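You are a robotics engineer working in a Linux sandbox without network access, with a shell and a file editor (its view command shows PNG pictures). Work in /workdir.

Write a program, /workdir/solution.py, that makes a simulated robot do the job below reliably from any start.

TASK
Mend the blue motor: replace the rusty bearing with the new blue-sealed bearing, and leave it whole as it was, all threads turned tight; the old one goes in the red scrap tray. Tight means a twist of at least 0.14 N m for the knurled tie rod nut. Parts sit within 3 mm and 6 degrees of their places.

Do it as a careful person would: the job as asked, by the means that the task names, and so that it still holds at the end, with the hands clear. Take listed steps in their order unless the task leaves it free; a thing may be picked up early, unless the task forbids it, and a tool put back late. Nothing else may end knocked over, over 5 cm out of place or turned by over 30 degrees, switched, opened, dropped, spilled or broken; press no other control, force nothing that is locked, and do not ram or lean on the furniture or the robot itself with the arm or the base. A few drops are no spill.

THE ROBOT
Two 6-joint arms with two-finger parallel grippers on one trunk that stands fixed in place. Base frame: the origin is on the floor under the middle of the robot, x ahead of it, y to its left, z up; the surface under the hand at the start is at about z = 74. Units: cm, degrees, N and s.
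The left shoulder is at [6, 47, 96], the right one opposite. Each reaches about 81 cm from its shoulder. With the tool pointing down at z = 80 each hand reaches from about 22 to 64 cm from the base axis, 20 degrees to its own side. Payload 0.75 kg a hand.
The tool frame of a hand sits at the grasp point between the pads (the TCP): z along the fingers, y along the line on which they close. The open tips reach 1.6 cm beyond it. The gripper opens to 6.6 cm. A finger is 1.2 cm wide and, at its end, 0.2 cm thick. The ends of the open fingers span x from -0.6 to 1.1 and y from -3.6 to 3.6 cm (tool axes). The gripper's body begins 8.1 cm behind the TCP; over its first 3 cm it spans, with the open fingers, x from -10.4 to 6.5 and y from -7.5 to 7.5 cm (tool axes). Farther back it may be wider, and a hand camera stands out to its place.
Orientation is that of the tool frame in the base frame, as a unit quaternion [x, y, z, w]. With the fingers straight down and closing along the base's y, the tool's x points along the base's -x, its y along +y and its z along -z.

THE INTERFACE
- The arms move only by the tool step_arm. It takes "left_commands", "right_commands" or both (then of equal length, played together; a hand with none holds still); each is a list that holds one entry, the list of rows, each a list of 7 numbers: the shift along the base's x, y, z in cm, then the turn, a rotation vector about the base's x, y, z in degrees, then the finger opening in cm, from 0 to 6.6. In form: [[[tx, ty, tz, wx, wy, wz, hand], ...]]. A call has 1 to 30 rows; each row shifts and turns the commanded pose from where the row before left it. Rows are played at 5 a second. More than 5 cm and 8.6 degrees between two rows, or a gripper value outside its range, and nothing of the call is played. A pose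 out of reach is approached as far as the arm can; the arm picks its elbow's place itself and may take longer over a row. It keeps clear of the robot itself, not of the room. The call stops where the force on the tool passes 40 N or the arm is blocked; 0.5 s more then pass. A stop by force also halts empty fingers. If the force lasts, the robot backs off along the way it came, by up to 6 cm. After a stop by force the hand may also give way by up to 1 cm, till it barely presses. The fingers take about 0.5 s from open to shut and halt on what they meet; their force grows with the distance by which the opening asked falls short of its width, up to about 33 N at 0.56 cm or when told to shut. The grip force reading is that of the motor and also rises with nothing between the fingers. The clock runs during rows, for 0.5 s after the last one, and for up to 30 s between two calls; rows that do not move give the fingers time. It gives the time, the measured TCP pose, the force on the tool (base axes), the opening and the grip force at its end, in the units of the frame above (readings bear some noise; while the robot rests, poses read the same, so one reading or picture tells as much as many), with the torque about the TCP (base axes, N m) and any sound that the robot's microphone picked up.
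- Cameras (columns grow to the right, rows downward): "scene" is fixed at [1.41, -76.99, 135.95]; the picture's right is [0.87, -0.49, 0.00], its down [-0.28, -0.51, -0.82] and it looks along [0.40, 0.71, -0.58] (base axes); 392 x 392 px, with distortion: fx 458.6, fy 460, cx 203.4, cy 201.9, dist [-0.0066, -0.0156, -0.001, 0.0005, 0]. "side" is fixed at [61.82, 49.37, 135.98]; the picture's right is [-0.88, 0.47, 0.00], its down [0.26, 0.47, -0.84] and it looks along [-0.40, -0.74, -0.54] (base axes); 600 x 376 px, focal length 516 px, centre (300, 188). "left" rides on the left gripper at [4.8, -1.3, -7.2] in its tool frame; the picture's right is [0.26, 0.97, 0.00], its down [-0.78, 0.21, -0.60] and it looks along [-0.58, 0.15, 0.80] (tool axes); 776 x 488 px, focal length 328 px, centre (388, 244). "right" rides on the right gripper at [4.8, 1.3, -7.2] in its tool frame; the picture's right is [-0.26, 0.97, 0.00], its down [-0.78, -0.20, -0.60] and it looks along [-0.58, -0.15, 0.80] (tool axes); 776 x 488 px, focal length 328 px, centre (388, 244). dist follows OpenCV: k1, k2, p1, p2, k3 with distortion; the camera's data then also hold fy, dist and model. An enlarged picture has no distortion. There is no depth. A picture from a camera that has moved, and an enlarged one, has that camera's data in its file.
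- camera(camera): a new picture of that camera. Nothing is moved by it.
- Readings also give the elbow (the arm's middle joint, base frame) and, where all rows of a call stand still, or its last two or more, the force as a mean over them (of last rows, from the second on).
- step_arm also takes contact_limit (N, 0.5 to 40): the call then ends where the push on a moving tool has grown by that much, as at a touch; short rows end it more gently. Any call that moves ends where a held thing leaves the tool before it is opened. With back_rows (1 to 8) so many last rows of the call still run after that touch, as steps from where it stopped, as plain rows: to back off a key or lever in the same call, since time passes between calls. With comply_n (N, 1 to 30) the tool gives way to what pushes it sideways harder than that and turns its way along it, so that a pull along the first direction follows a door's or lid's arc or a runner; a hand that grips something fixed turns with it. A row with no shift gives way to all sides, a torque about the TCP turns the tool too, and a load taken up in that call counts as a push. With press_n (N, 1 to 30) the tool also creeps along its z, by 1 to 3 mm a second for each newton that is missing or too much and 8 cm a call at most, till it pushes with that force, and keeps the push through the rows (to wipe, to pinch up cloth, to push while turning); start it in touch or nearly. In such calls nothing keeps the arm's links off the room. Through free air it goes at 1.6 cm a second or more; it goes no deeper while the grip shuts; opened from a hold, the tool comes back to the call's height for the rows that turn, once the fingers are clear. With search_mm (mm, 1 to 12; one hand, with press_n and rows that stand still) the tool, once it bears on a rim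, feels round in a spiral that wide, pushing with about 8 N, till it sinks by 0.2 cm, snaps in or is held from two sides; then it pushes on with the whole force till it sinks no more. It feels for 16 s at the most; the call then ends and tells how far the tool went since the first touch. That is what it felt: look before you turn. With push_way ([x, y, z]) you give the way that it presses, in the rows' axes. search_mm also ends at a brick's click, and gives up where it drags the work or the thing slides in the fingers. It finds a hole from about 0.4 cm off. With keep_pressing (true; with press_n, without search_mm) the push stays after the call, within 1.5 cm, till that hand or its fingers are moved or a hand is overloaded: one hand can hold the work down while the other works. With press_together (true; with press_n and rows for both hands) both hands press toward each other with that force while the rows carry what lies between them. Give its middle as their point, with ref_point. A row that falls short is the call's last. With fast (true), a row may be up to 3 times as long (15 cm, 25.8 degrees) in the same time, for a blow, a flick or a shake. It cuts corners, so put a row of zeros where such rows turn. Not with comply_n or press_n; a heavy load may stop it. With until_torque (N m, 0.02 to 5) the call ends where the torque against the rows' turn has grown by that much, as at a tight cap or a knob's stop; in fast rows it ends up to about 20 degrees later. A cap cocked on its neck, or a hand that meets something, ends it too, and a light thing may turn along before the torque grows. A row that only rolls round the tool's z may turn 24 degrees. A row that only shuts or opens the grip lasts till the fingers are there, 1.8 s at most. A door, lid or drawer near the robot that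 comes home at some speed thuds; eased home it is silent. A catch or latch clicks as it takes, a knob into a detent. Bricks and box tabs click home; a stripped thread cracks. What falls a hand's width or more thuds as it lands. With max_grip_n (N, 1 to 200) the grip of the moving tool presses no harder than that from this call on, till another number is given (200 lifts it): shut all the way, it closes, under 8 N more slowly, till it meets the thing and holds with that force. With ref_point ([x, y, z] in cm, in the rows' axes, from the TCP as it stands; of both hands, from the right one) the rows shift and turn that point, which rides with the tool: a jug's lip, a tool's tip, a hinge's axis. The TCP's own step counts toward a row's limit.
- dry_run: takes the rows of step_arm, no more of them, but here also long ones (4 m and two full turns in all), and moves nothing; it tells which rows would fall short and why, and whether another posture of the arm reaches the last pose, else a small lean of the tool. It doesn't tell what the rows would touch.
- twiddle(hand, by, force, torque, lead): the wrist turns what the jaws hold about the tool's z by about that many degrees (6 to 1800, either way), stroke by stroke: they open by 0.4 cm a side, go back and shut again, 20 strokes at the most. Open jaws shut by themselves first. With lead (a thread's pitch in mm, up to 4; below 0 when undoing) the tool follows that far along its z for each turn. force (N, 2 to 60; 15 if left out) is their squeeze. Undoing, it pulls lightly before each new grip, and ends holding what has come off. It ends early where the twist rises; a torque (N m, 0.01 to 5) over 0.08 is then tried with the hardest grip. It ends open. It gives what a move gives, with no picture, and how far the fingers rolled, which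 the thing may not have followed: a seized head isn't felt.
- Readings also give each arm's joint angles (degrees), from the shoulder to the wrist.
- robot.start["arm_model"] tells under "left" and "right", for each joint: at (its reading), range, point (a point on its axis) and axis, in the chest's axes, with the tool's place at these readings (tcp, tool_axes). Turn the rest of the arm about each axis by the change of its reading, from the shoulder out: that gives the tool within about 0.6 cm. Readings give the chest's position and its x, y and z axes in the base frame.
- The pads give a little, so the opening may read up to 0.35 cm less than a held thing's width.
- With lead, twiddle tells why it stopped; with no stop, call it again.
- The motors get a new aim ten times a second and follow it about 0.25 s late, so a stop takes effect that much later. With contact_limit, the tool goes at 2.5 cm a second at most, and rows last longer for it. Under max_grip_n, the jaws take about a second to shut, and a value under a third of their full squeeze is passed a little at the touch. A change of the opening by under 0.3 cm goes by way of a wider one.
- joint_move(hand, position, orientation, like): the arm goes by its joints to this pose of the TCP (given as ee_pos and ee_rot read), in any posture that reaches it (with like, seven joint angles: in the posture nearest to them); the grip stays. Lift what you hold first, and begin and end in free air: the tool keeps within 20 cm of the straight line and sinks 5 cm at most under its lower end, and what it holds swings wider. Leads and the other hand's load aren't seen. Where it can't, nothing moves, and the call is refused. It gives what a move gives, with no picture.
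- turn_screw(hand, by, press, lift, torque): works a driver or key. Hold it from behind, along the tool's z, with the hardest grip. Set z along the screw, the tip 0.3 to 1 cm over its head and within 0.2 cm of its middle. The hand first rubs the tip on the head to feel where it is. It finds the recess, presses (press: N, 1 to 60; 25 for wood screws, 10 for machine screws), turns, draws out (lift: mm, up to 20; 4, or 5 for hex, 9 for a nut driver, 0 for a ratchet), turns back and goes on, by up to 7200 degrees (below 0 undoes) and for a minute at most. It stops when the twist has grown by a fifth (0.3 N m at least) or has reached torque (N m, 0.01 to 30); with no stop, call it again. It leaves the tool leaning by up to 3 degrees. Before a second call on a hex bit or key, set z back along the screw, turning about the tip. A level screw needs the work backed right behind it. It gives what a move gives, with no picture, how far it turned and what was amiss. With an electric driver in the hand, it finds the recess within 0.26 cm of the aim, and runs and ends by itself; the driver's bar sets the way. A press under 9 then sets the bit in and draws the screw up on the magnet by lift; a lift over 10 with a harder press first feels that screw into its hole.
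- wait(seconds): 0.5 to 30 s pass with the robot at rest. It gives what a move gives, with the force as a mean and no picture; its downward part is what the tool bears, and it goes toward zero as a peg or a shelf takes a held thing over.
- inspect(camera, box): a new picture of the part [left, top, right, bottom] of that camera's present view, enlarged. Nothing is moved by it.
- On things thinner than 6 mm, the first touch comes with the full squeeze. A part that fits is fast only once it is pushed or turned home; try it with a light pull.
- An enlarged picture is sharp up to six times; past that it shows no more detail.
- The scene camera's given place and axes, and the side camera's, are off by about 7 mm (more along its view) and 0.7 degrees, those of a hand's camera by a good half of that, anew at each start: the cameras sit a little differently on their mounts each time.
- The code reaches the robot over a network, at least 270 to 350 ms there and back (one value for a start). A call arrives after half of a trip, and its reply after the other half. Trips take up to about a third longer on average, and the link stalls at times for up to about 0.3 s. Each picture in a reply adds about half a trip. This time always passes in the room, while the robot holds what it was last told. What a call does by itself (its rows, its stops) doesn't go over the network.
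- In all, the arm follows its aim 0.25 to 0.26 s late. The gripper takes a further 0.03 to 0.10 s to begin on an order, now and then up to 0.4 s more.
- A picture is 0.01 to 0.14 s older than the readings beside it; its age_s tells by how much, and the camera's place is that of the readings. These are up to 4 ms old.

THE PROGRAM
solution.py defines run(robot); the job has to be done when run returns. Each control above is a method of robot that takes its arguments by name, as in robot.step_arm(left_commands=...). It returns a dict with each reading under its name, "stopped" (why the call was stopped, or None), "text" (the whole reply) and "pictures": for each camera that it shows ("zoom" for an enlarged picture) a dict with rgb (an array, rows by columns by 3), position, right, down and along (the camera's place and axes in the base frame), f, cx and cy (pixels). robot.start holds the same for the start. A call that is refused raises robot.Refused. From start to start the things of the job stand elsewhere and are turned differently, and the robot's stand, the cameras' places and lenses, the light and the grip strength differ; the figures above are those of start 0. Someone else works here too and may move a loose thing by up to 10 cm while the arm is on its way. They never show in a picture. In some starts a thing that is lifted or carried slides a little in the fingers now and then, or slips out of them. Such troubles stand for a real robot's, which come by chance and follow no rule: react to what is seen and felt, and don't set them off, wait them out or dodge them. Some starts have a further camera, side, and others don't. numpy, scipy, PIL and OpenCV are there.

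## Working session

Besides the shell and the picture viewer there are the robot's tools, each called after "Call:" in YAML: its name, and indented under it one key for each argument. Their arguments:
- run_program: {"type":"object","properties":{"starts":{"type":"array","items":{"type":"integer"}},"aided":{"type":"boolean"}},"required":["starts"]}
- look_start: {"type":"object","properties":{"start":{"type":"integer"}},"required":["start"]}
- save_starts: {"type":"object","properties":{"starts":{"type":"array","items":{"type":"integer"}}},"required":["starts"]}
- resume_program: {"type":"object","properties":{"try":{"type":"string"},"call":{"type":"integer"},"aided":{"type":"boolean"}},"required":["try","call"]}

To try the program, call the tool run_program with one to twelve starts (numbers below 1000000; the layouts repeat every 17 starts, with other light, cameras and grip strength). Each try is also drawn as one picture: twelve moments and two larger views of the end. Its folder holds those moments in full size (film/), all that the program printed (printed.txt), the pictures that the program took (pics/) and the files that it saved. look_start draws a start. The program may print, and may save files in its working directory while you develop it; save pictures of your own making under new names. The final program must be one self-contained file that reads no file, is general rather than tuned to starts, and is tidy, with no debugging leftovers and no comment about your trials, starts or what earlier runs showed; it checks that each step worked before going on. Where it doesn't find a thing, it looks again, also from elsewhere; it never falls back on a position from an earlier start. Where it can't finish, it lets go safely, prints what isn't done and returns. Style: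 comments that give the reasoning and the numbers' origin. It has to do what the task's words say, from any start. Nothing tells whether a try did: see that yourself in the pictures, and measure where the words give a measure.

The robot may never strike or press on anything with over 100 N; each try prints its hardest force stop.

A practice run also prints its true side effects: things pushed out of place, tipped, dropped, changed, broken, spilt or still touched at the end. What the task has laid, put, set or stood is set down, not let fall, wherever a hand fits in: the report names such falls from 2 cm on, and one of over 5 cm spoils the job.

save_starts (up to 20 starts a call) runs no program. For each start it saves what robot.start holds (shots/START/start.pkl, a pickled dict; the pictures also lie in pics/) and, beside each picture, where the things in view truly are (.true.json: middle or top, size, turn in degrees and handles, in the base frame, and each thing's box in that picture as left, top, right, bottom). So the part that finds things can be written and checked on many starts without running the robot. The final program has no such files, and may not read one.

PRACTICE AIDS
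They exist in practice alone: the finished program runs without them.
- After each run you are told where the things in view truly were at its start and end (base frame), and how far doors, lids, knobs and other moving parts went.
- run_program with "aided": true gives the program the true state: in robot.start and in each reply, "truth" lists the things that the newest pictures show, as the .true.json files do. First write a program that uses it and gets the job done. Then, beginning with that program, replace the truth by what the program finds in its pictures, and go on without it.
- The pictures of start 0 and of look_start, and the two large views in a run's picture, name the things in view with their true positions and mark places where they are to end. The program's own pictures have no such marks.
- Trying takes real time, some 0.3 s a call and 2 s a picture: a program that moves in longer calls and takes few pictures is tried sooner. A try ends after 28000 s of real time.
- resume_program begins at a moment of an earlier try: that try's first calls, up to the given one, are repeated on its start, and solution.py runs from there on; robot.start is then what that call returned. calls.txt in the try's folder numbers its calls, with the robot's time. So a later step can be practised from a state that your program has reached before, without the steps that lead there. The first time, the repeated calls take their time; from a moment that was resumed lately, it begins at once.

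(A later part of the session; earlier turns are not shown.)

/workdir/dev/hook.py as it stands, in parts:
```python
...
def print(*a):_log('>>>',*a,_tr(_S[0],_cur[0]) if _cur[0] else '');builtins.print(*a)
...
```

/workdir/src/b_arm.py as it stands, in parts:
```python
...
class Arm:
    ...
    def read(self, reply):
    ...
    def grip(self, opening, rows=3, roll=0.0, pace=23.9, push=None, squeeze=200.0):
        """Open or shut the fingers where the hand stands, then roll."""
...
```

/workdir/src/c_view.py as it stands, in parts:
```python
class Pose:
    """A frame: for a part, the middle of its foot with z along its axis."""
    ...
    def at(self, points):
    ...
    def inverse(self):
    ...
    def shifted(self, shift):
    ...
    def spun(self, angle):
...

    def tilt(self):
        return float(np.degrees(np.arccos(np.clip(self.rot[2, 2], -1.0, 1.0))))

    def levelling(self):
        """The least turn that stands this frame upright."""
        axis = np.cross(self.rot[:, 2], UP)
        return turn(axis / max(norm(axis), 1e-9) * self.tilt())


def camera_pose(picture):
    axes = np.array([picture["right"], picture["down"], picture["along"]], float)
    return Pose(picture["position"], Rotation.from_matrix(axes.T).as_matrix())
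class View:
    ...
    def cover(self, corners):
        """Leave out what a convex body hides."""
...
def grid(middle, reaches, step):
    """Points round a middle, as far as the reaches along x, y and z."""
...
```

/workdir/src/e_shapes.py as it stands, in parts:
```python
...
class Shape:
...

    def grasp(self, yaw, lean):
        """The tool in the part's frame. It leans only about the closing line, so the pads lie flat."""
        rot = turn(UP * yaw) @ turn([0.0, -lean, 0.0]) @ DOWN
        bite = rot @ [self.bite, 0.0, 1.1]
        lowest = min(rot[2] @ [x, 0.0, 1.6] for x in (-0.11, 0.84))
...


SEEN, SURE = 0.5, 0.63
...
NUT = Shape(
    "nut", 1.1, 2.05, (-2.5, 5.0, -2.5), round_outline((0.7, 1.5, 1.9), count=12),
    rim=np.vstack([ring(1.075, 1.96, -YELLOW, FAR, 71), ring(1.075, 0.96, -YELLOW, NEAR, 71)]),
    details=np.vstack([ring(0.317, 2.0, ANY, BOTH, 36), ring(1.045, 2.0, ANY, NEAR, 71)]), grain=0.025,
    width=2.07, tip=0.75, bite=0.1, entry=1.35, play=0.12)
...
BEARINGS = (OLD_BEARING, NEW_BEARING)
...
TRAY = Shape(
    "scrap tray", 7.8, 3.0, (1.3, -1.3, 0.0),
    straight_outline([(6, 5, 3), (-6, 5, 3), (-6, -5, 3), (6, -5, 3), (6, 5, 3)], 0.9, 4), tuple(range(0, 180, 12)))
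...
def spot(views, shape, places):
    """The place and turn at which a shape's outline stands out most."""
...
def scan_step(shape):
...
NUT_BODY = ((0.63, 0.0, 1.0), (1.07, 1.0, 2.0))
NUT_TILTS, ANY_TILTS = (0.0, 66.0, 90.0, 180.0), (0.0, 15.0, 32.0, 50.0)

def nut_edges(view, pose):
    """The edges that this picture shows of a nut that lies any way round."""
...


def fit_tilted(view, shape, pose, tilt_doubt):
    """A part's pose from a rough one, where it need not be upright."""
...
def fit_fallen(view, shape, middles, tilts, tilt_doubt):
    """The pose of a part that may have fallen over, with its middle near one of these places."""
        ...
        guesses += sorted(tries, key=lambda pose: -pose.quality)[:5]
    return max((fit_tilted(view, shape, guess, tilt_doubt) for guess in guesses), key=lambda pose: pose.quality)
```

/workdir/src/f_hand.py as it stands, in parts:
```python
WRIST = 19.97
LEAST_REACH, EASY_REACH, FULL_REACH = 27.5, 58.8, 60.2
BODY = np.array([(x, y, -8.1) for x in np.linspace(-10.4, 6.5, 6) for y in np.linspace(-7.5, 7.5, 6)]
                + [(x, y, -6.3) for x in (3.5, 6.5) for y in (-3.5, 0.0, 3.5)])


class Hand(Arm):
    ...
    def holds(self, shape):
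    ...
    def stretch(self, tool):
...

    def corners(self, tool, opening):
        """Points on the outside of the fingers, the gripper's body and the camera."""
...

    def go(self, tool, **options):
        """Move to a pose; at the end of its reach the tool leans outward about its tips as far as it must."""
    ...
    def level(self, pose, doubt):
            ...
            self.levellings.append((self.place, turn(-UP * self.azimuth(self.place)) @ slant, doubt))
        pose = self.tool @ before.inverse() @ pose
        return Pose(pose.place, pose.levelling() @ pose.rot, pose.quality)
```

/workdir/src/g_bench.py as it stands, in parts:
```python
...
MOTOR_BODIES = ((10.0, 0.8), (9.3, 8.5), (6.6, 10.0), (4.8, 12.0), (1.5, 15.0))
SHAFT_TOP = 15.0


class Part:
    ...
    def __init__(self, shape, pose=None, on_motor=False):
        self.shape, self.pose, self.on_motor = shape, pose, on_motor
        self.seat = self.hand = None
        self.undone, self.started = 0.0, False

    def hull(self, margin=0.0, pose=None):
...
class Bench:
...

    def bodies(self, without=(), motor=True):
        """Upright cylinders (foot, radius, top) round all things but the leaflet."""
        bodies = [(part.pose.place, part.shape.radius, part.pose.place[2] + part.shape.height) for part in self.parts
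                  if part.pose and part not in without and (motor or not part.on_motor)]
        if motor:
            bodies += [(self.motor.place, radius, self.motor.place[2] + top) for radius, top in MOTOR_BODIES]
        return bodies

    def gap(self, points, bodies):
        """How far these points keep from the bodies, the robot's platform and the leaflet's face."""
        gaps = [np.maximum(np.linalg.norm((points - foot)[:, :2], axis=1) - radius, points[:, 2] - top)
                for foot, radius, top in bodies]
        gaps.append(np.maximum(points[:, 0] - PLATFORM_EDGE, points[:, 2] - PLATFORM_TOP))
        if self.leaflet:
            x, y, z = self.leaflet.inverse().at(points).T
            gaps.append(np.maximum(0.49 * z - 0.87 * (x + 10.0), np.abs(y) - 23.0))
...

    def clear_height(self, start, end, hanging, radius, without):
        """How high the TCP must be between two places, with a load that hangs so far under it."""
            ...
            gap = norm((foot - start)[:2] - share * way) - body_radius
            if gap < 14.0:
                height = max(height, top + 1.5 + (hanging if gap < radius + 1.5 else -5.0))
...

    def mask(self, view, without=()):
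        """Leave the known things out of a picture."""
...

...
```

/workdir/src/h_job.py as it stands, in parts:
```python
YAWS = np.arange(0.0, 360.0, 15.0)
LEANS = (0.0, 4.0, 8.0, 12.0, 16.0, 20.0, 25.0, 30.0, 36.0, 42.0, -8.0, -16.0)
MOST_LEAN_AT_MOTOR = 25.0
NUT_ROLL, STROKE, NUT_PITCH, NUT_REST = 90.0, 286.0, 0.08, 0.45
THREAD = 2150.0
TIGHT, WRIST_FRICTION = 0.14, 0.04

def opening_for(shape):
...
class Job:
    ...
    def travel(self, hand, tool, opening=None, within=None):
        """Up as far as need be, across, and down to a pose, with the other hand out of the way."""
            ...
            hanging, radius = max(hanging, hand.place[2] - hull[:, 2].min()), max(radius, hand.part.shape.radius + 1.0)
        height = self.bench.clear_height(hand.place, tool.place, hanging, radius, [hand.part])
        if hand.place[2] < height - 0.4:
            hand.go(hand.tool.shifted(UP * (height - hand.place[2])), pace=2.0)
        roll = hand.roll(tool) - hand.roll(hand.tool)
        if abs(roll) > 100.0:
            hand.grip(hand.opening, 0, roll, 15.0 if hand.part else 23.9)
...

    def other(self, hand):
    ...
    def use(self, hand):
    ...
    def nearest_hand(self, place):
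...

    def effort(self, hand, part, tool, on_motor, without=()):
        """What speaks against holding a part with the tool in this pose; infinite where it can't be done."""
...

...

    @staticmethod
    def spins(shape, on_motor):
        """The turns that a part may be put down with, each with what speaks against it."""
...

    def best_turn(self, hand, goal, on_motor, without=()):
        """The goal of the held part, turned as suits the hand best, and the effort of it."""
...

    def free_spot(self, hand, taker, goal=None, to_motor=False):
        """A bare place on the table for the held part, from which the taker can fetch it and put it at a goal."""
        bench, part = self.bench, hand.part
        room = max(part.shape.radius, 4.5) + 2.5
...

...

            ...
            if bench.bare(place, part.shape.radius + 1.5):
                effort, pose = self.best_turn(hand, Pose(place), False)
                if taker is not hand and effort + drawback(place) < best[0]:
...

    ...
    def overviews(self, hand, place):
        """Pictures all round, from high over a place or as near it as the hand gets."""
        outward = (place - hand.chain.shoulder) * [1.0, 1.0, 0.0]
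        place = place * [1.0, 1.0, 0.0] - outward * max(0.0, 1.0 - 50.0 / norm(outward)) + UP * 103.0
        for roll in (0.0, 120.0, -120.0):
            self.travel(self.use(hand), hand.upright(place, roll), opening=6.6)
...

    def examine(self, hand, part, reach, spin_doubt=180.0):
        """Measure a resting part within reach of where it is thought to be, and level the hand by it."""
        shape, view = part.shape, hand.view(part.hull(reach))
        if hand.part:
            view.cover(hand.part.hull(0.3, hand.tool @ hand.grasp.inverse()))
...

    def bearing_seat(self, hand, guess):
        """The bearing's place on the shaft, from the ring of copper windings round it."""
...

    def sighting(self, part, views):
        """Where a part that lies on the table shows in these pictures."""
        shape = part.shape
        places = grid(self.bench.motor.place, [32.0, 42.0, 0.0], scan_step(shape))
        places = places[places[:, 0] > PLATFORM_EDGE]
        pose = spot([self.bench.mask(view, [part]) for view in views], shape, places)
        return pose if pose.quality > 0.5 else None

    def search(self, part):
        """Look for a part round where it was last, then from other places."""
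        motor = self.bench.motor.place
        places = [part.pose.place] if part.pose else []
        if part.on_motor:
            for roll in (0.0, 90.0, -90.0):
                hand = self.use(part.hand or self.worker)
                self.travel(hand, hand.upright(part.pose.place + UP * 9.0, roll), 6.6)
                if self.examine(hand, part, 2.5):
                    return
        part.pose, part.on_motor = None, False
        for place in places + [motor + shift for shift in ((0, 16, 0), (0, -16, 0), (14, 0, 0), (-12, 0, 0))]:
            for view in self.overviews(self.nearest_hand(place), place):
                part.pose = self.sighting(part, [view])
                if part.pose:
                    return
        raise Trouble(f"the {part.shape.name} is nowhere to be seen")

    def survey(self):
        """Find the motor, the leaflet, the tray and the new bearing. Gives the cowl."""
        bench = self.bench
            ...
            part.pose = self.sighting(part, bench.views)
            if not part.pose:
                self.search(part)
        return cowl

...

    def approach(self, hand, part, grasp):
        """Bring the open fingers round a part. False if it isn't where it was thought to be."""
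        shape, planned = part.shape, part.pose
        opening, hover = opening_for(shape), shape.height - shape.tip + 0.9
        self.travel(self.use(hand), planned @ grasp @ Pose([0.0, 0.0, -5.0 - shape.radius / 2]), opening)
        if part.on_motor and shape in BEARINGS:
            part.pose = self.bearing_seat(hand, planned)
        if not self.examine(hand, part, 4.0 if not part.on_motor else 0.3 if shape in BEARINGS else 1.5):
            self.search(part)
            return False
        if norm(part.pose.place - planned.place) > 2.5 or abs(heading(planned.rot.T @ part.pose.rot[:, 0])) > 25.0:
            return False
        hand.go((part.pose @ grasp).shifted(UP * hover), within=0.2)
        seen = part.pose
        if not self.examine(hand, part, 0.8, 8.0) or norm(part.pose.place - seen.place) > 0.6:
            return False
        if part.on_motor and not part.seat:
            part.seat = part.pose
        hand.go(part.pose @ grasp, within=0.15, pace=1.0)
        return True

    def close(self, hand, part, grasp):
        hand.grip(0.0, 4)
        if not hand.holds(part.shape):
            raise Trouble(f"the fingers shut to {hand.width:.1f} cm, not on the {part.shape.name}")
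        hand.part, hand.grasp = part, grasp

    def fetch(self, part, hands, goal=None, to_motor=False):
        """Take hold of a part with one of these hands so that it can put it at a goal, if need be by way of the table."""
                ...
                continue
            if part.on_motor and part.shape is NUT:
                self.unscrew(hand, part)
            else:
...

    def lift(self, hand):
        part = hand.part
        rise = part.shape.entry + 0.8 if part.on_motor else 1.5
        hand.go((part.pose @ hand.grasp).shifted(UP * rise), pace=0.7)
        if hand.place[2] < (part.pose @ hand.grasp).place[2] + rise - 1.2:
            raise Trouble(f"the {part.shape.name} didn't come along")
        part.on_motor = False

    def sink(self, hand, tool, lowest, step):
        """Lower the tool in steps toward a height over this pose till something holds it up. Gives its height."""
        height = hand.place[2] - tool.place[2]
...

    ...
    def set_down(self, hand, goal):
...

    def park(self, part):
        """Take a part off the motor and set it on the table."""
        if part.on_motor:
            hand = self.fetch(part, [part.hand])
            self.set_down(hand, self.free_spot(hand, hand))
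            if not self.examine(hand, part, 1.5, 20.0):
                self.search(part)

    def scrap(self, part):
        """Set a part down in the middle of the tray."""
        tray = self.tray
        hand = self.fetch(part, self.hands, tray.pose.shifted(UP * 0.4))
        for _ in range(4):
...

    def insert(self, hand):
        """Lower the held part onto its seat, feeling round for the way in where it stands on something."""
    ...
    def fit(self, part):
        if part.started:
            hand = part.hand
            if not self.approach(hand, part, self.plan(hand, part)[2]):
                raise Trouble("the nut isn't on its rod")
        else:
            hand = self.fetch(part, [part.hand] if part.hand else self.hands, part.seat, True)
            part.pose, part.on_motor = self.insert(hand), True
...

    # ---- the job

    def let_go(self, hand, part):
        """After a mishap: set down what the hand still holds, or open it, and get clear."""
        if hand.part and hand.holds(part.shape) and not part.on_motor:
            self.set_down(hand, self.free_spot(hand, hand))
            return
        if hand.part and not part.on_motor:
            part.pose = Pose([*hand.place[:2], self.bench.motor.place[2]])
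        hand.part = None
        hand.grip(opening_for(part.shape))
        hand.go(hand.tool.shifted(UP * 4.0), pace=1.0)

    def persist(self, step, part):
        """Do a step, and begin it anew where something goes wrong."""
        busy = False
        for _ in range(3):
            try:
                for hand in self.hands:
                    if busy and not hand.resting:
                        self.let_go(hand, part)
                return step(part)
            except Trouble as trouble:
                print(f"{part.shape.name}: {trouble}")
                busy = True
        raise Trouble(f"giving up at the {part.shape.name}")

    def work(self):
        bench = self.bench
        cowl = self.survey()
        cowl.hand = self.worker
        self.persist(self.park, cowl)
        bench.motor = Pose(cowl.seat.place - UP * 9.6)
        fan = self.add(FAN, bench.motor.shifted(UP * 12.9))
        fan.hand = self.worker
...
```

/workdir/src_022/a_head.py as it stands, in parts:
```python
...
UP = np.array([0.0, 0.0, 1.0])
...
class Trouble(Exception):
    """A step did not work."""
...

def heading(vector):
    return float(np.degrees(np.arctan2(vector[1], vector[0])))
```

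```bash
cd /workdir && rm -rf src_024 && cp -r src src_024 && python3 - <<'E'
def sub(f,a,b):
    s=open(f).read();assert a in s,(f,a);open(f,'w').write(s.replace(a,b,1))
def cut(f,a,b,new):
    s=open(f).read();i=s.index(a);j=s.index(b,i) if b else len(s);open(f,'w').write(s[:i]+new+s[j:])
C='src/c_view.py'
sub(C,'''    def tilt(self):''','''    def spun_toward(self, other, period):
        """This frame, turned about its axis by whole periods (freely for none) to come nearest to another."""
        between = self.rot.T @ other.rot
        angle = heading([between[0, 0] + between[1, 1], between[1, 0] - between[0, 1]])
        return self.spun(angle - wrap(angle, period) if period else angle)

    def tilt(self):''')
sub(C,'''        return turn(axis / max(norm(axis), 1e-9) * self.tilt())
''','''        return turn(axis / max(norm(axis), 1e-9) * self.tilt())

    def upright(self):
        return Pose(self.place, self.levelling() @ self.rot, self.quality)
''')
E_='src/e_shapes.py'
sub(E_,'''    return max((fit_tilted(view, shape, guess, tilt_doubt) for guess in guesses), key=lambda pose: pose.quality)
''','''
    def merit(pose):
        return pose.quality - 0.2 * np.abs(middles[:, 2] - shape.middle(pose)[2]).min()
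    return max((fit_tilted(view, shape, guess, tilt_doubt) for guess in guesses), key=merit)
''')
sub(E_,'''    def grasp(self, yaw, lean):''','''    def middle(self, pose):
        return pose.at(UP * self.height / 2)

    def grasp(self, yaw, lean):''')
sub(E_,'''        rot = turn(UP * yaw) @ turn([0.0, -lean, 0.0]) @ DOWN
''','''        rot = leaning(yaw, lean)
''')
sub('src/a_head.py','''def heading(vector):''','''def leaning(yaw, lean):
    """The tool pointing down, then leant about its closing line (camera side down) and turned about the vertical."""
    return turn(UP * yaw) @ turn([0.0, -lean, 0.0]) @ DOWN


def heading(vector):''')
F='src/f_hand.py'
sub(F,'''BODY = np.array([(x, y, -8.1) for x in np.linspace(-10.4, 6.5, 6) for y in np.linspace(-7.5, 7.5, 6)]
                + [(x, y, -6.3) for x in (3.5, 6.5) for y in (-3.5, 0.0, 3.5)])
''','''BODY = np.array([(x, y, -8.1) for x in np.linspace(-10.4, 6.5, 6) for y in np.linspace(-7.5, 7.5, 6)]
                + [(x, y, -6.3) for x in (3.5, 6.5) for y in (-3.5, 0.0, 3.5)]
                + [(x, y, z) for x in (-8.0, 0.0, 6.0) for y in (-6.0, 0.0, 6.0) for z in (-13.0, -19.0)])
''')
sub(F,'''    def corners(self''','''    def wrist_angles(self, tool):
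        """How far the wrist bends down from the forearm, in the arm's plane, and how far it rolls."""
        wrist = tool.place - WRIST * tool.rot[:, 2] - self.chain.shoulder
        dip = np.arccos(min(1.0, norm(wrist) / ARM_LENGTH)) - np.arcsin(wrist[2] / norm(wrist))
        rot = (turn(UP * heading(wrist)) @ turn([0.0, np.degrees(dip), 0.0])).T @ tool.rot
        hinge = np.cross([1.0, 0.0, 0.0], rot[:, 2]) @ rot
        return heading([rot[0, 2], -rot[2, 2]]), heading([hinge[1], -hinge[0]])

    def corners(self''')
sub(F,'WRIST = 19.97','WRIST, ARM_LENGTH = 19.97, 60.59')
sub(F,'''        pose = self.tool @ before.inverse() @ pose
        return Pose(pose.place, pose.levelling() @ pose.rot, pose.quality)''','''        return (self.tool @ before.inverse() @ pose).upright()''')
G='src/g_bench.py'
sub(G,'''        self.undone, self.started = 0.0, False
''','''        self.undone, self.started, self.fallen = 0.0, False, False

    def seated(self):
        """Whether it stands on its shaft or rod, not just anywhere on the motor."""
        return self.on_motor and self.pose.tilt() < ASKEW and (
            not self.seat or norm((self.pose.place - self.seat.place)[:2]) < 1.0)
''')
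sub(G,'SHAFT_TOP = 15.0','SHAFT_TOP = 15.0\nASKEW = 7.0')
cut(G,'    def bodies(self','    def gap(','''    def bodies(self, without=(), motor=True):
        """Upright cylinders (foot, radius, top) round all things but the leaflet."""
        bodies = []
        for part in self.parts:
            if part.pose and part not in without and (motor or not part.on_motor or part.shape is NUT):
                middle, hull = part.shape.middle(part.pose), part.hull()
                bodies.append((np.r_[middle[:2], hull[:, 2].min()],
                               np.linalg.norm((hull - middle)[:, :2], axis=1).max(), hull[:, 2].max()))
        if motor:
            bodies += [(self.motor.place, radius, self.motor.place[2] + top) for radius, top in MOTOR_BODIES]
        return bodies

''')
sub(G,'            if gap < 14.0:','            if gap < max(14.0, radius + 1.5):')
cut(G,'    def mask(self','        if self.leaflet:\n            view.cover','''    def mask(self, view, part):
        """Leave out of a picture the known things that hide the table or may be taken for this part."""
        view = copy(view)
        view.open = view.open.copy()
        for foot, radius, top in self.bodies([part]):
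            low = top < foot[2] + (4.0 if part.shape is NUT and radius > 3.0 else 0.9)
            if not low and radius != MOTOR_BODIES[1][0]:
                view.cover(foot + np.vstack([circle(radius + 0.3, 0.0, 12), circle(radius + 0.3, top - foot[2], 12)]))
''')
H='src/h_job.py'
sub(H,'''        height = self.bench.clear_height(hand.place''','''        if min(hand.tool.tilt(), tool.tilt()) < 180.0 - MOST_LEAN_AT_MOTOR - 2.0:
            hanging, radius = max(hanging, 3.0), 18.0
        height = self.bench.clear_height(hand.place''')
sub(H,'''        roll = hand.roll(tool) - hand.roll(hand.tool)
''','''        if hand.tool.rot[:, 2] @ tool.rot[:, 2] < np.cos(np.radians(45.0)):
            hand.go(hand.upright(hand.place, hand.roll(hand.tool)))
        roll = hand.roll(tool) - hand.roll(hand.tool)
''')
cut(H,'    def effort(self','    @staticmethod','''    def effort(self, hand, part, tool, at_seat, without=()):
        """What speaks against holding a part with the tool in this pose; infinite where it can't be done."""
        bench, shape, table = self.bench, part.shape, self.bench.motor.place[2]
        if at_seat and shape is NUT:
            return abs(hand.roll(tool) - NUT_ROLL) / 30.0
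        top = table + SHAFT_TOP + 2.0 + shape.tip + 1.6
        stretches = hand.stretch(tool), hand.stretch(tool.shifted(UP * (top - tool.place[2])))
        if max(stretches) > EASY_REACH or min(stretches) < LEAST_REACH:
            return np.inf
        bend, roll = hand.wrist_angles(tool)
        if abs(roll) > 140.0 or not 12.0 < bend < 115.0:
            return np.inf
        on_top = at_seat or tool.place[2] > table + 10.0 and norm((tool.place - bench.motor.place)[:2]) < 8.0
        bodies = bench.bodies([part, *without], not on_top)
        if on_top and not at_seat:
            bodies += [(bench.motor.place, 2.1, table + 12.0), (bench.motor.place, 0.6, table + SHAFT_TOP)]
        gap = min(bench.gap(hand.corners(tool, opening_for(shape)), bodies), tool.at(BODY)[:, 2].min() - table - 0.8)
        return np.inf if gap < -0.3 else (roll / 90.0) ** 2 + 2.0 * max(0.0, 2.0 - gap) ** 2

    def plan(self, hand, part, goal=None, to_motor=False, pose=None):
        """The best grasp (effort, hand, grasp) that also lets the hand put the part at a goal."""
        shape, best, seated = part.shape, (np.inf, hand, None), not pose and part.seated()
        for lean in LEANS:
            if abs(lean) / 5.0 > best[0]:
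                continue
            if (seated or to_motor) and abs(lean) > (0.0 if shape is NUT else MOST_LEAN_AT_MOTOR):
                continue
            grasps = [shape.grasp(yaw, lean) for yaw in YAWS]
            efforts = abs(lean) / 5.0 + np.array([self.effort(hand, part, (pose or part.pose) @ grasp, seated)
                                                  for grasp in grasps])
            if goal and efforts.min() < best[0]:
                there = np.array([self.effort(hand, part, goal @ grasp, to_motor, [self.tray]) for grasp in grasps])
                efforts += np.min([np.roll(there, -int(spin / 15.0)) + extra
                                   for spin, extra in self.spins(shape, to_motor)], axis=0)
            if efforts.min() < best[0]:
                best = (efforts.min(), hand, grasps[np.argmin(efforts)])
        return best

''')
cut(H,'    def best_turn(self','        bench, part = self.bench, hand.part','''    def best_turn(self, hand, goal, on_motor, without=(), next_grasps=()):
        """The effort of putting the held part at a goal, and that goal, turned as suits the hand best."""
        return min(((extra + sum(self.effort(hand, hand.part, goal.spun(spin) @ grasp, on_motor, without)
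                                 for grasp in (hand.grasp, *next_grasps)), goal.spun(spin))
                    for spin, extra in self.spins(hand.part.shape, on_motor)), key=lambda pair: pair[0])

    def free_spot(self, hand, taker, goal=None, to_motor=False, next_grasps=()):
        """A bare place on the table for the held part, from which the taker can fetch it and put it at a goal."""
''')
sub(H,'effort, pose = self.best_turn(hand, Pose(place), False)','effort, pose = self.best_turn(hand, Pose(place), False, (), next_grasps)')
sub(H,'''        place = place * [1.0, 1.0, 0.0] - outward * max(0.0, 1.0 - 50.0 / norm(outward)) + UP * 103.0
''','''        place = place * [1.0, 1.0, 0.0] + outward * (np.clip(norm(outward), 32.0, 50.0) / norm(outward) - 1.0) + UP * 103.0
''')
sub(H,'''        shape, view = part.shape, hand.view(part.hull(reach))
''','''        if part.fallen:
            return self.examine_fallen(hand, part, reach)
        shape, view = part.shape, hand.view(part.hull(reach))
''')
sub(H,'''    def bearing_seat(self''','''    def examine_fallen(self, hand, part, reach):
        """Measure a part that may lie any way round."""
        shape, step = part.shape, scan_step(part.shape)
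        middle, depth = shape.middle(part.pose), 2.0 if part.on_motor else 0.5
        view = hand.view(grid(middle, np.full(3, 1.0), 1.0) * 0 + middle
                         + grid(np.zeros(3), np.ones(3), 1.0) * (shape.radius + np.array([reach, reach, depth])))
        twins = [twin for twin in self.bench.parts if twin.shape is shape and twin is not part and twin.pose]
        for twin in twins:
            view.cover(twin.hull(0.5))
        if shape.radius < 2.0:
            foot = UP * shape.height / 2
            middle, reach = spot([view], shape, grid(middle - foot, [reach, reach, 0.0], step)).place + foot, 1.0
        flat = shape is NUT and not part.on_motor
        tilts = NUT_TILTS if flat else ANY_TILTS + NUT_TILTS[1:] * (shape is NUT)
        pose = fit_fallen(view, shape, grid(middle, [reach, reach, depth], step), tilts, 2.0 if flat else 10.0)
        if pose.quality < SURE or any(norm(pose.place - twin.pose.place) < 1.5 for twin in twins):
            return False
        part.pose = pose.spun_toward(part.pose, shape.period)
        return True

    def bearing_seat(self''')
sub(H,'''        view = hand.view(grid(middle, np.full(3, 1.0), 1.0) * 0 + middle
                         + grid(np.zeros(3), np.ones(3), 1.0) * (shape.radius + np.array([reach, reach, depth])))
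''','''        view = hand.view(middle + grid(0.0, np.ones(3), 1.0) * (shape.radius + np.array([reach, reach, depth])))
''')
cut(H,'    def sighting(self','    def survey(','''    def sighting(self, part, views):
        """Where a part that lies on the table shows in these pictures."""
        shape = part.shape
        places = grid(np.array([48.0, 0.0, self.bench.motor.place[2]]), [30.0, 85.0, 0.0], scan_step(shape))
        places = places[np.linalg.norm((places - views[-1].place)[:, :2], axis=1) < 55.0]
        pose = spot([self.bench.mask(view, part) for view in views], shape, places)
        return pose if pose.quality > 0.45 else None

    def search(self, part):
        """Look for a part that has fallen or been moved: round where it was last, then all over the bench."""
        motor, last = self.bench.motor.place, part.pose or self.bench.motor
        part.pose, part.fallen = None, part.shape is not TRAY
        for place in [last.place, *sorted(motor + LOOKOUTS, key=lambda place: norm(place - last.place))]:
            hand = self.nearest_hand(place)
            for view in self.overviews(hand, place):
                guesses = [(self.sighting(part, [view]), False, 2.0)]
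                if norm((place - motor)[:2]) < 12.0 and (part.seat or part.on_motor):
                    top = Pose([*motor[:2], (part.seat or last).place[2]], last.rot).upright()
                    guesses.insert(0, (top, True, 6.0))
                for guess, on_motor, reach in guesses:
                    trial = copy(part)
                    trial.pose, trial.on_motor = guess and Pose(guess.place, last.upright().rot), on_motor
                    if guess and (part.shape is TRAY or self.examine_fallen(hand, trial, reach)):
                        part.pose, part.on_motor = guess if part.shape is TRAY else trial.pose, on_motor
                        return
        raise Trouble(f"the {part.shape.name} is nowhere to be seen")

''')
sub(H,'TIGHT, WRIST_FRICTION','''LOOKOUTS = np.array([(0, 0, 0), (-14, 0, 0), (14, 0, 0), *((x, y, 0) for x in (-12, 12) for y in (-48, -22, 22, 48))])
LEAN_RANGE = (-38.0, 46.0)
TIGHT, WRIST_FRICTION''')
cut(H,'    def approach(self','    def close(','''    def approach(self, hand, part, grasp):
        """Bring the open fingers round a part. False if it isn't as it was thought to be."""
        shape, planned = part.shape, part.pose
        opening, hover = opening_for(shape), shape.height - shape.tip + 0.9
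        self.travel(self.use(hand), planned @ grasp @ Pose([0.0, 0.0, -5.0 - shape.radius / 2]), opening)
        on_shaft = shape in BEARINGS and part.seated() and not part.fallen
        if on_shaft:
            part.pose = self.bearing_seat(hand, planned)
        if not self.examine(hand, part, 0.3 if on_shaft else 1.5 if part.on_motor else 4.0):
            self.search(part)
            return False
        if part.fallen and part.pose.tilt() < ASKEW:
            part.pose, part.fallen = part.pose.upright(), False
        if norm(part.pose.place - planned.place) > 2.5 or norm(turn_vector(planned.rot.T @ part.pose.rot)) > 15.0:
            return False
        hand.go(part.pose @ grasp @ Pose([0.0, 0.0, -hover]), within=0.2)
        seen = part.pose
        if not self.examine(hand, part, 0.8, 8.0):
            return False
        if norm(part.pose.place - seen.place) > 0.6 or norm(turn_vector(seen.rot.T @ part.pose.rot)) > 10.0:
            return False
        if part.on_motor and not part.seat:
            part.seat = part.pose
        hand.go(part.pose @ grasp, within=0.15, pace=1.0)
        return True

''')
sub(H,'''            if not part.pose:
                self.search(part)
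            takers''','''            self.locate(part)
            takers''')
sub(H,'if part.on_motor and part.shape is NUT:\n                self.unscrew','if part.shape is NUT and part.seated():\n                self.unscrew')
cut(H,'    def lift(self','    def sink(','''    def lift(self, hand):
        part = hand.part
        way = UP if part.shape is NUT or not part.on_motor else part.pose.rot[:, 2]
        tool = (part.pose @ hand.grasp).shifted(way * (part.shape.entry + 0.8 if part.on_motor else 1.5))
        hand.go(tool, pace=0.7)
        if hand.place[2] < tool.place[2] - 1.2:
            raise Trouble(f"the {part.shape.name} didn't come along")
        part.on_motor = part.fallen = False

''')
cut(H,'    def park(self','    def scrap(','''    def park(self, part):
        """Take a part off the motor and set it on the table."""
        self.locate(part)
        if part.on_motor:
            hand = self.fetch(part, [part.hand])
            self.set_down(hand, self.free_spot(hand, hand))
            if not self.examine(hand, part, 1.5, 20.0):
                part.fallen = True
                self.search(part)
                self.park(part)

''')
cut(H,'        if part.started:\n            hand = part.hand','            hand = self.fetch(part, [part.hand] if','''        hand = part.hand
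        part.started = part.started and not part.fallen and self.approach(hand, part, self.plan(hand, part)[2])
        if not part.started:
''')
sub(H,'''    # ---- the job
''','''    def locate(self, part):
        """See to it that a part's place is known, and that a nut stands upright."""
        for _ in range(10):
            if not part.pose:
                self.search(part)
            if part.shape is not NUT or part.pose.tilt() < ASKEW:
                return
            self.upend(part)
        raise Trouble("the nut can't be stood up")

    def upending_grasps(self, hand, nut):
        """Grasps across a fallen nut's head, as (effort, hand, grasp, the tool's lean at putting it down, stage)."""
        floor, axis = nut.pose.at(nut_hull())[:, 2].min(), nut.pose.rot[:, 2]
        frame = turn(UP * heading(axis)) @ turn([0.0, nut.pose.tilt(), 0.0])
        for lean in np.arange(-180.0, 180.0, 3.0):
            for stage, (tilt, leeway) in enumerate(((0.0, 13.0), (80.0, 32.0), (180.0, 0.0))):
                wanted = lean - np.copysign(tilt, lean)
                put_lean = np.clip(wanted, *LEAN_RANGE)
                if abs(wanted - put_lean) <= leeway:
                    break
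            for yaw in YAWS:
                rot = frame @ leaning(yaw, lean)
                if rot[2, 2] < -0.62 and abs(rot[2, 1]) < 0.55:
                    tool = Pose(nut.pose.at(1.5 * UP) - rot @ PAD, rot)
                    tool = tool.shifted(UP * max(0.0, floor + 0.2 - hand.corners(tool, NUT.width + 0.6)[:40, 2].min()))
                    effort = self.effort(hand, nut, tool, False) + 20.0 * stage + 20.0 * abs(rot[2, 1])
                    effort += abs(wanted - put_lean) / 3.0 + (abs(put_lean) + 180.0 - tool.tilt()) / 30.0
                    yield effort, hand, nut.pose.inverse() @ tool, put_lean, stage

    def upend(self, nut):
        """Take a fallen nut with the hand leant one way and put it down with the hand leant the other."""
        effort, hand, grasp, lean, stage = min((plan for hand in self.hands for plan in self.upending_grasps(hand, nut)),
                                               key=lambda plan: plan[0])
        if effort == np.inf:
            raise Trouble("no hand gets at the fallen nut")
        if not self.approach(hand, nut, grasp):
            return
        self.close(hand, nut, grasp)
        self.lift(hand)
        tool = Pose(-leaning(0.0, lean) @ PAD, leaning(0.0, lean))
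        lie = tool @ grasp.inverse()
        rise = -UP * lie.at(nut_hull())[:, 2].min()
        hand.grasp = tool.shifted(rise)
        next_grasps = [NUT.grasp(0.0, lean) for lean in LEAN_RANGE] if stage else []
        self.set_down(hand, self.free_spot(hand, hand, next_grasps=next_grasps))
        nut.pose, nut.fallen = nut.pose @ lie.shifted(rise), True
        if not self.examine(hand, nut, 2.0):
            self.search(nut)

    # ---- the job
''')
sub(E_,'''def nut_edges(''','''def nut_hull():
    return np.vstack([circle(radius, height, 24) for radius, *heights in NUT_BODY for height in heights])


def nut_edges(''')
sub(F,'BODY = ','PAD = np.array([0.33, 0.0, 1.1])\nBODY = ')
cut(H,'    def let_go(self','    def work(','''    def let_go(self, hand, part):
        """After a mishap: set down what the hand still holds, or open it, and get clear."""
        held = hand.part is part and hand.holds(part.shape)
        if held and not part.on_motor and part.shape is not NUT or held and not part.on_motor:
            self.set_down(hand, self.free_spot(hand, hand))
            part.fallen = True
            return
        if hand.part is part and not held:
            self.lost(part, hand.place)
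        hand.part = None
        hand.grip(opening_for(part.shape))
        hand.go(hand.tool.shifted(UP * max(4.0, 99.0 - hand.place[2])), pace=1.5)

    def lost(self, part, place):
        part.last = Pose(place, part.pose.rot)
        part.pose, part.fallen = None, True

    def persist(self, step, part):
        """Do a step, and begin it anew where something goes wrong."""
        busy = False
        for _ in range(4):
            try:
                for hand in self.hands:
                    if busy and not hand.resting:
                        self.let_go(hand, part)
                return step(part)
            except Trouble as trouble:
                print(f"{part.shape.name}: {trouble}")
                busy = True
        raise Trouble(f"giving up at the {part.shape.name}")

''')
sub(H,'if held and not part.on_motor and part.shape is not NUT or held and not part.on_motor:','if held and not part.on_motor:')
sub(H,'''        motor, last = self.bench.motor.place, part.pose or self.bench.motor
        part.pose, part.fallen = None, part.shape is not TRAY
''','''        motor = self.bench.motor.place
        last = part.last = part.pose or part.last or self.bench.motor
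        part.pose, part.fallen = None, True
''')
sub(G,'self.seat = self.hand = None','self.seat = self.hand = self.last = None')
sub(H,'''twin.shape is shape and twin is not part and twin.pose]''','''twin.shape is shape and twin is not part and twin.pose]''')
E
grep -n "def fit\b" -A22 src/h_job.py; grep -n "def fit(" -A22 src/h_job.py
```

```text
435:    def fit(self, part):
436-        hand = part.hand
437-        part.started = part.started and not part.fallen and self.approach(hand, part, self.plan(hand, part)[2])
438-        if not part.started:
439-            hand = self.fetch(part, [part.hand] if part.hand else self.hands, part.seat, True)
440-            part.pose, part.on_motor = self.insert(hand), True
441-        if part.shape is NUT:
442-            self.screw_on(hand, part)
443-        self.release(hand, part, part.pose)
444-        if not self.examine(hand, part, 0.8, 8.0):
445-            raise Trouble(f"the {part.shape.name} isn't seen on the motor")
446-        miss = part.seat.inverse() @ part.pose
447-        if norm(miss.place[:2]) > 0.6 or abs(miss.place[2]) > 0.3:
448-            raise Trouble(f"the {part.shape.name} is {norm(miss.place):.2f} cm off its seat")
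449-
450-    # ---- nuts
451-
452-    def stroke(self, hand, nut, way, angle, **options):
453-        """Open, roll back, centre the fingers on the nut, shut, and turn it anticlockwise (way 1) or clockwise."""
454-        hand.part, roll = None, -way * STROKE / 2
455-        hand.grip(opening_for(NUT) - 0.1, 2, roll - hand.roll(hand.tool))
456-        nut.pose = nut.seat.shifted(UP * np.clip(NUT_PITCH * nut.undone / 360.0, 0.0, NUT_REST))
457-        hand.go(Pose(nut.pose.place) @ NUT.grasp(hand.azimuth(nut.pose.place) + roll, 0.0), within=0.15)
435:    def fit(self, part):
436-        hand = part.hand
437-        part.started = part.started and not part.fallen and self.approach(hand, part, self.plan(hand, part)[2])
438-        if not part.started:
439-            hand = self.fetch(part, [part.hand] if part.hand else self.hands, part.seat, True)
440-            part.pose, part.on_motor = self.insert(hand), True
441-        if part.shape is NUT:
442-            self.screw_on(hand, part)
443-        self.release(hand, part, part.pose)
444-        if not self.examine(hand, part, 0.8, 8.0):
445-            raise Trouble(f"the {part.shape.name} isn't seen on the motor")
446-        miss = part.seat.inverse() @ part.pose
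447-        if norm(miss.place[:2]) > 0.6 or abs(miss.place[2]) > 0.3:
448-            raise Trouble(f"the {part.shape.name} is {norm(miss.place):.2f} cm off its seat")
449-
450-    # ---- nuts
451-
452-    def stroke(self, hand, nut, way, angle, **options):
453-        """Open, roll back, centre the fingers on the nut, shut, and turn it anticlockwise (way 1) or clockwise."""
454-        hand.part, roll = None, -way * STROKE / 2
455-        hand.grip(opening_for(NUT) - 0.1, 2, roll - hand.roll(hand.tool))
456-        nut.pose = nut.seat.shifted(UP * np.clip(NUT_PITCH * nut.undone / 360.0, 0.0, NUT_REST))
457-        hand.go(Pose(nut.pose.place) @ NUT.grasp(hand.azimuth(nut.pose.place) + roll, 0.0), within=0.15)
```

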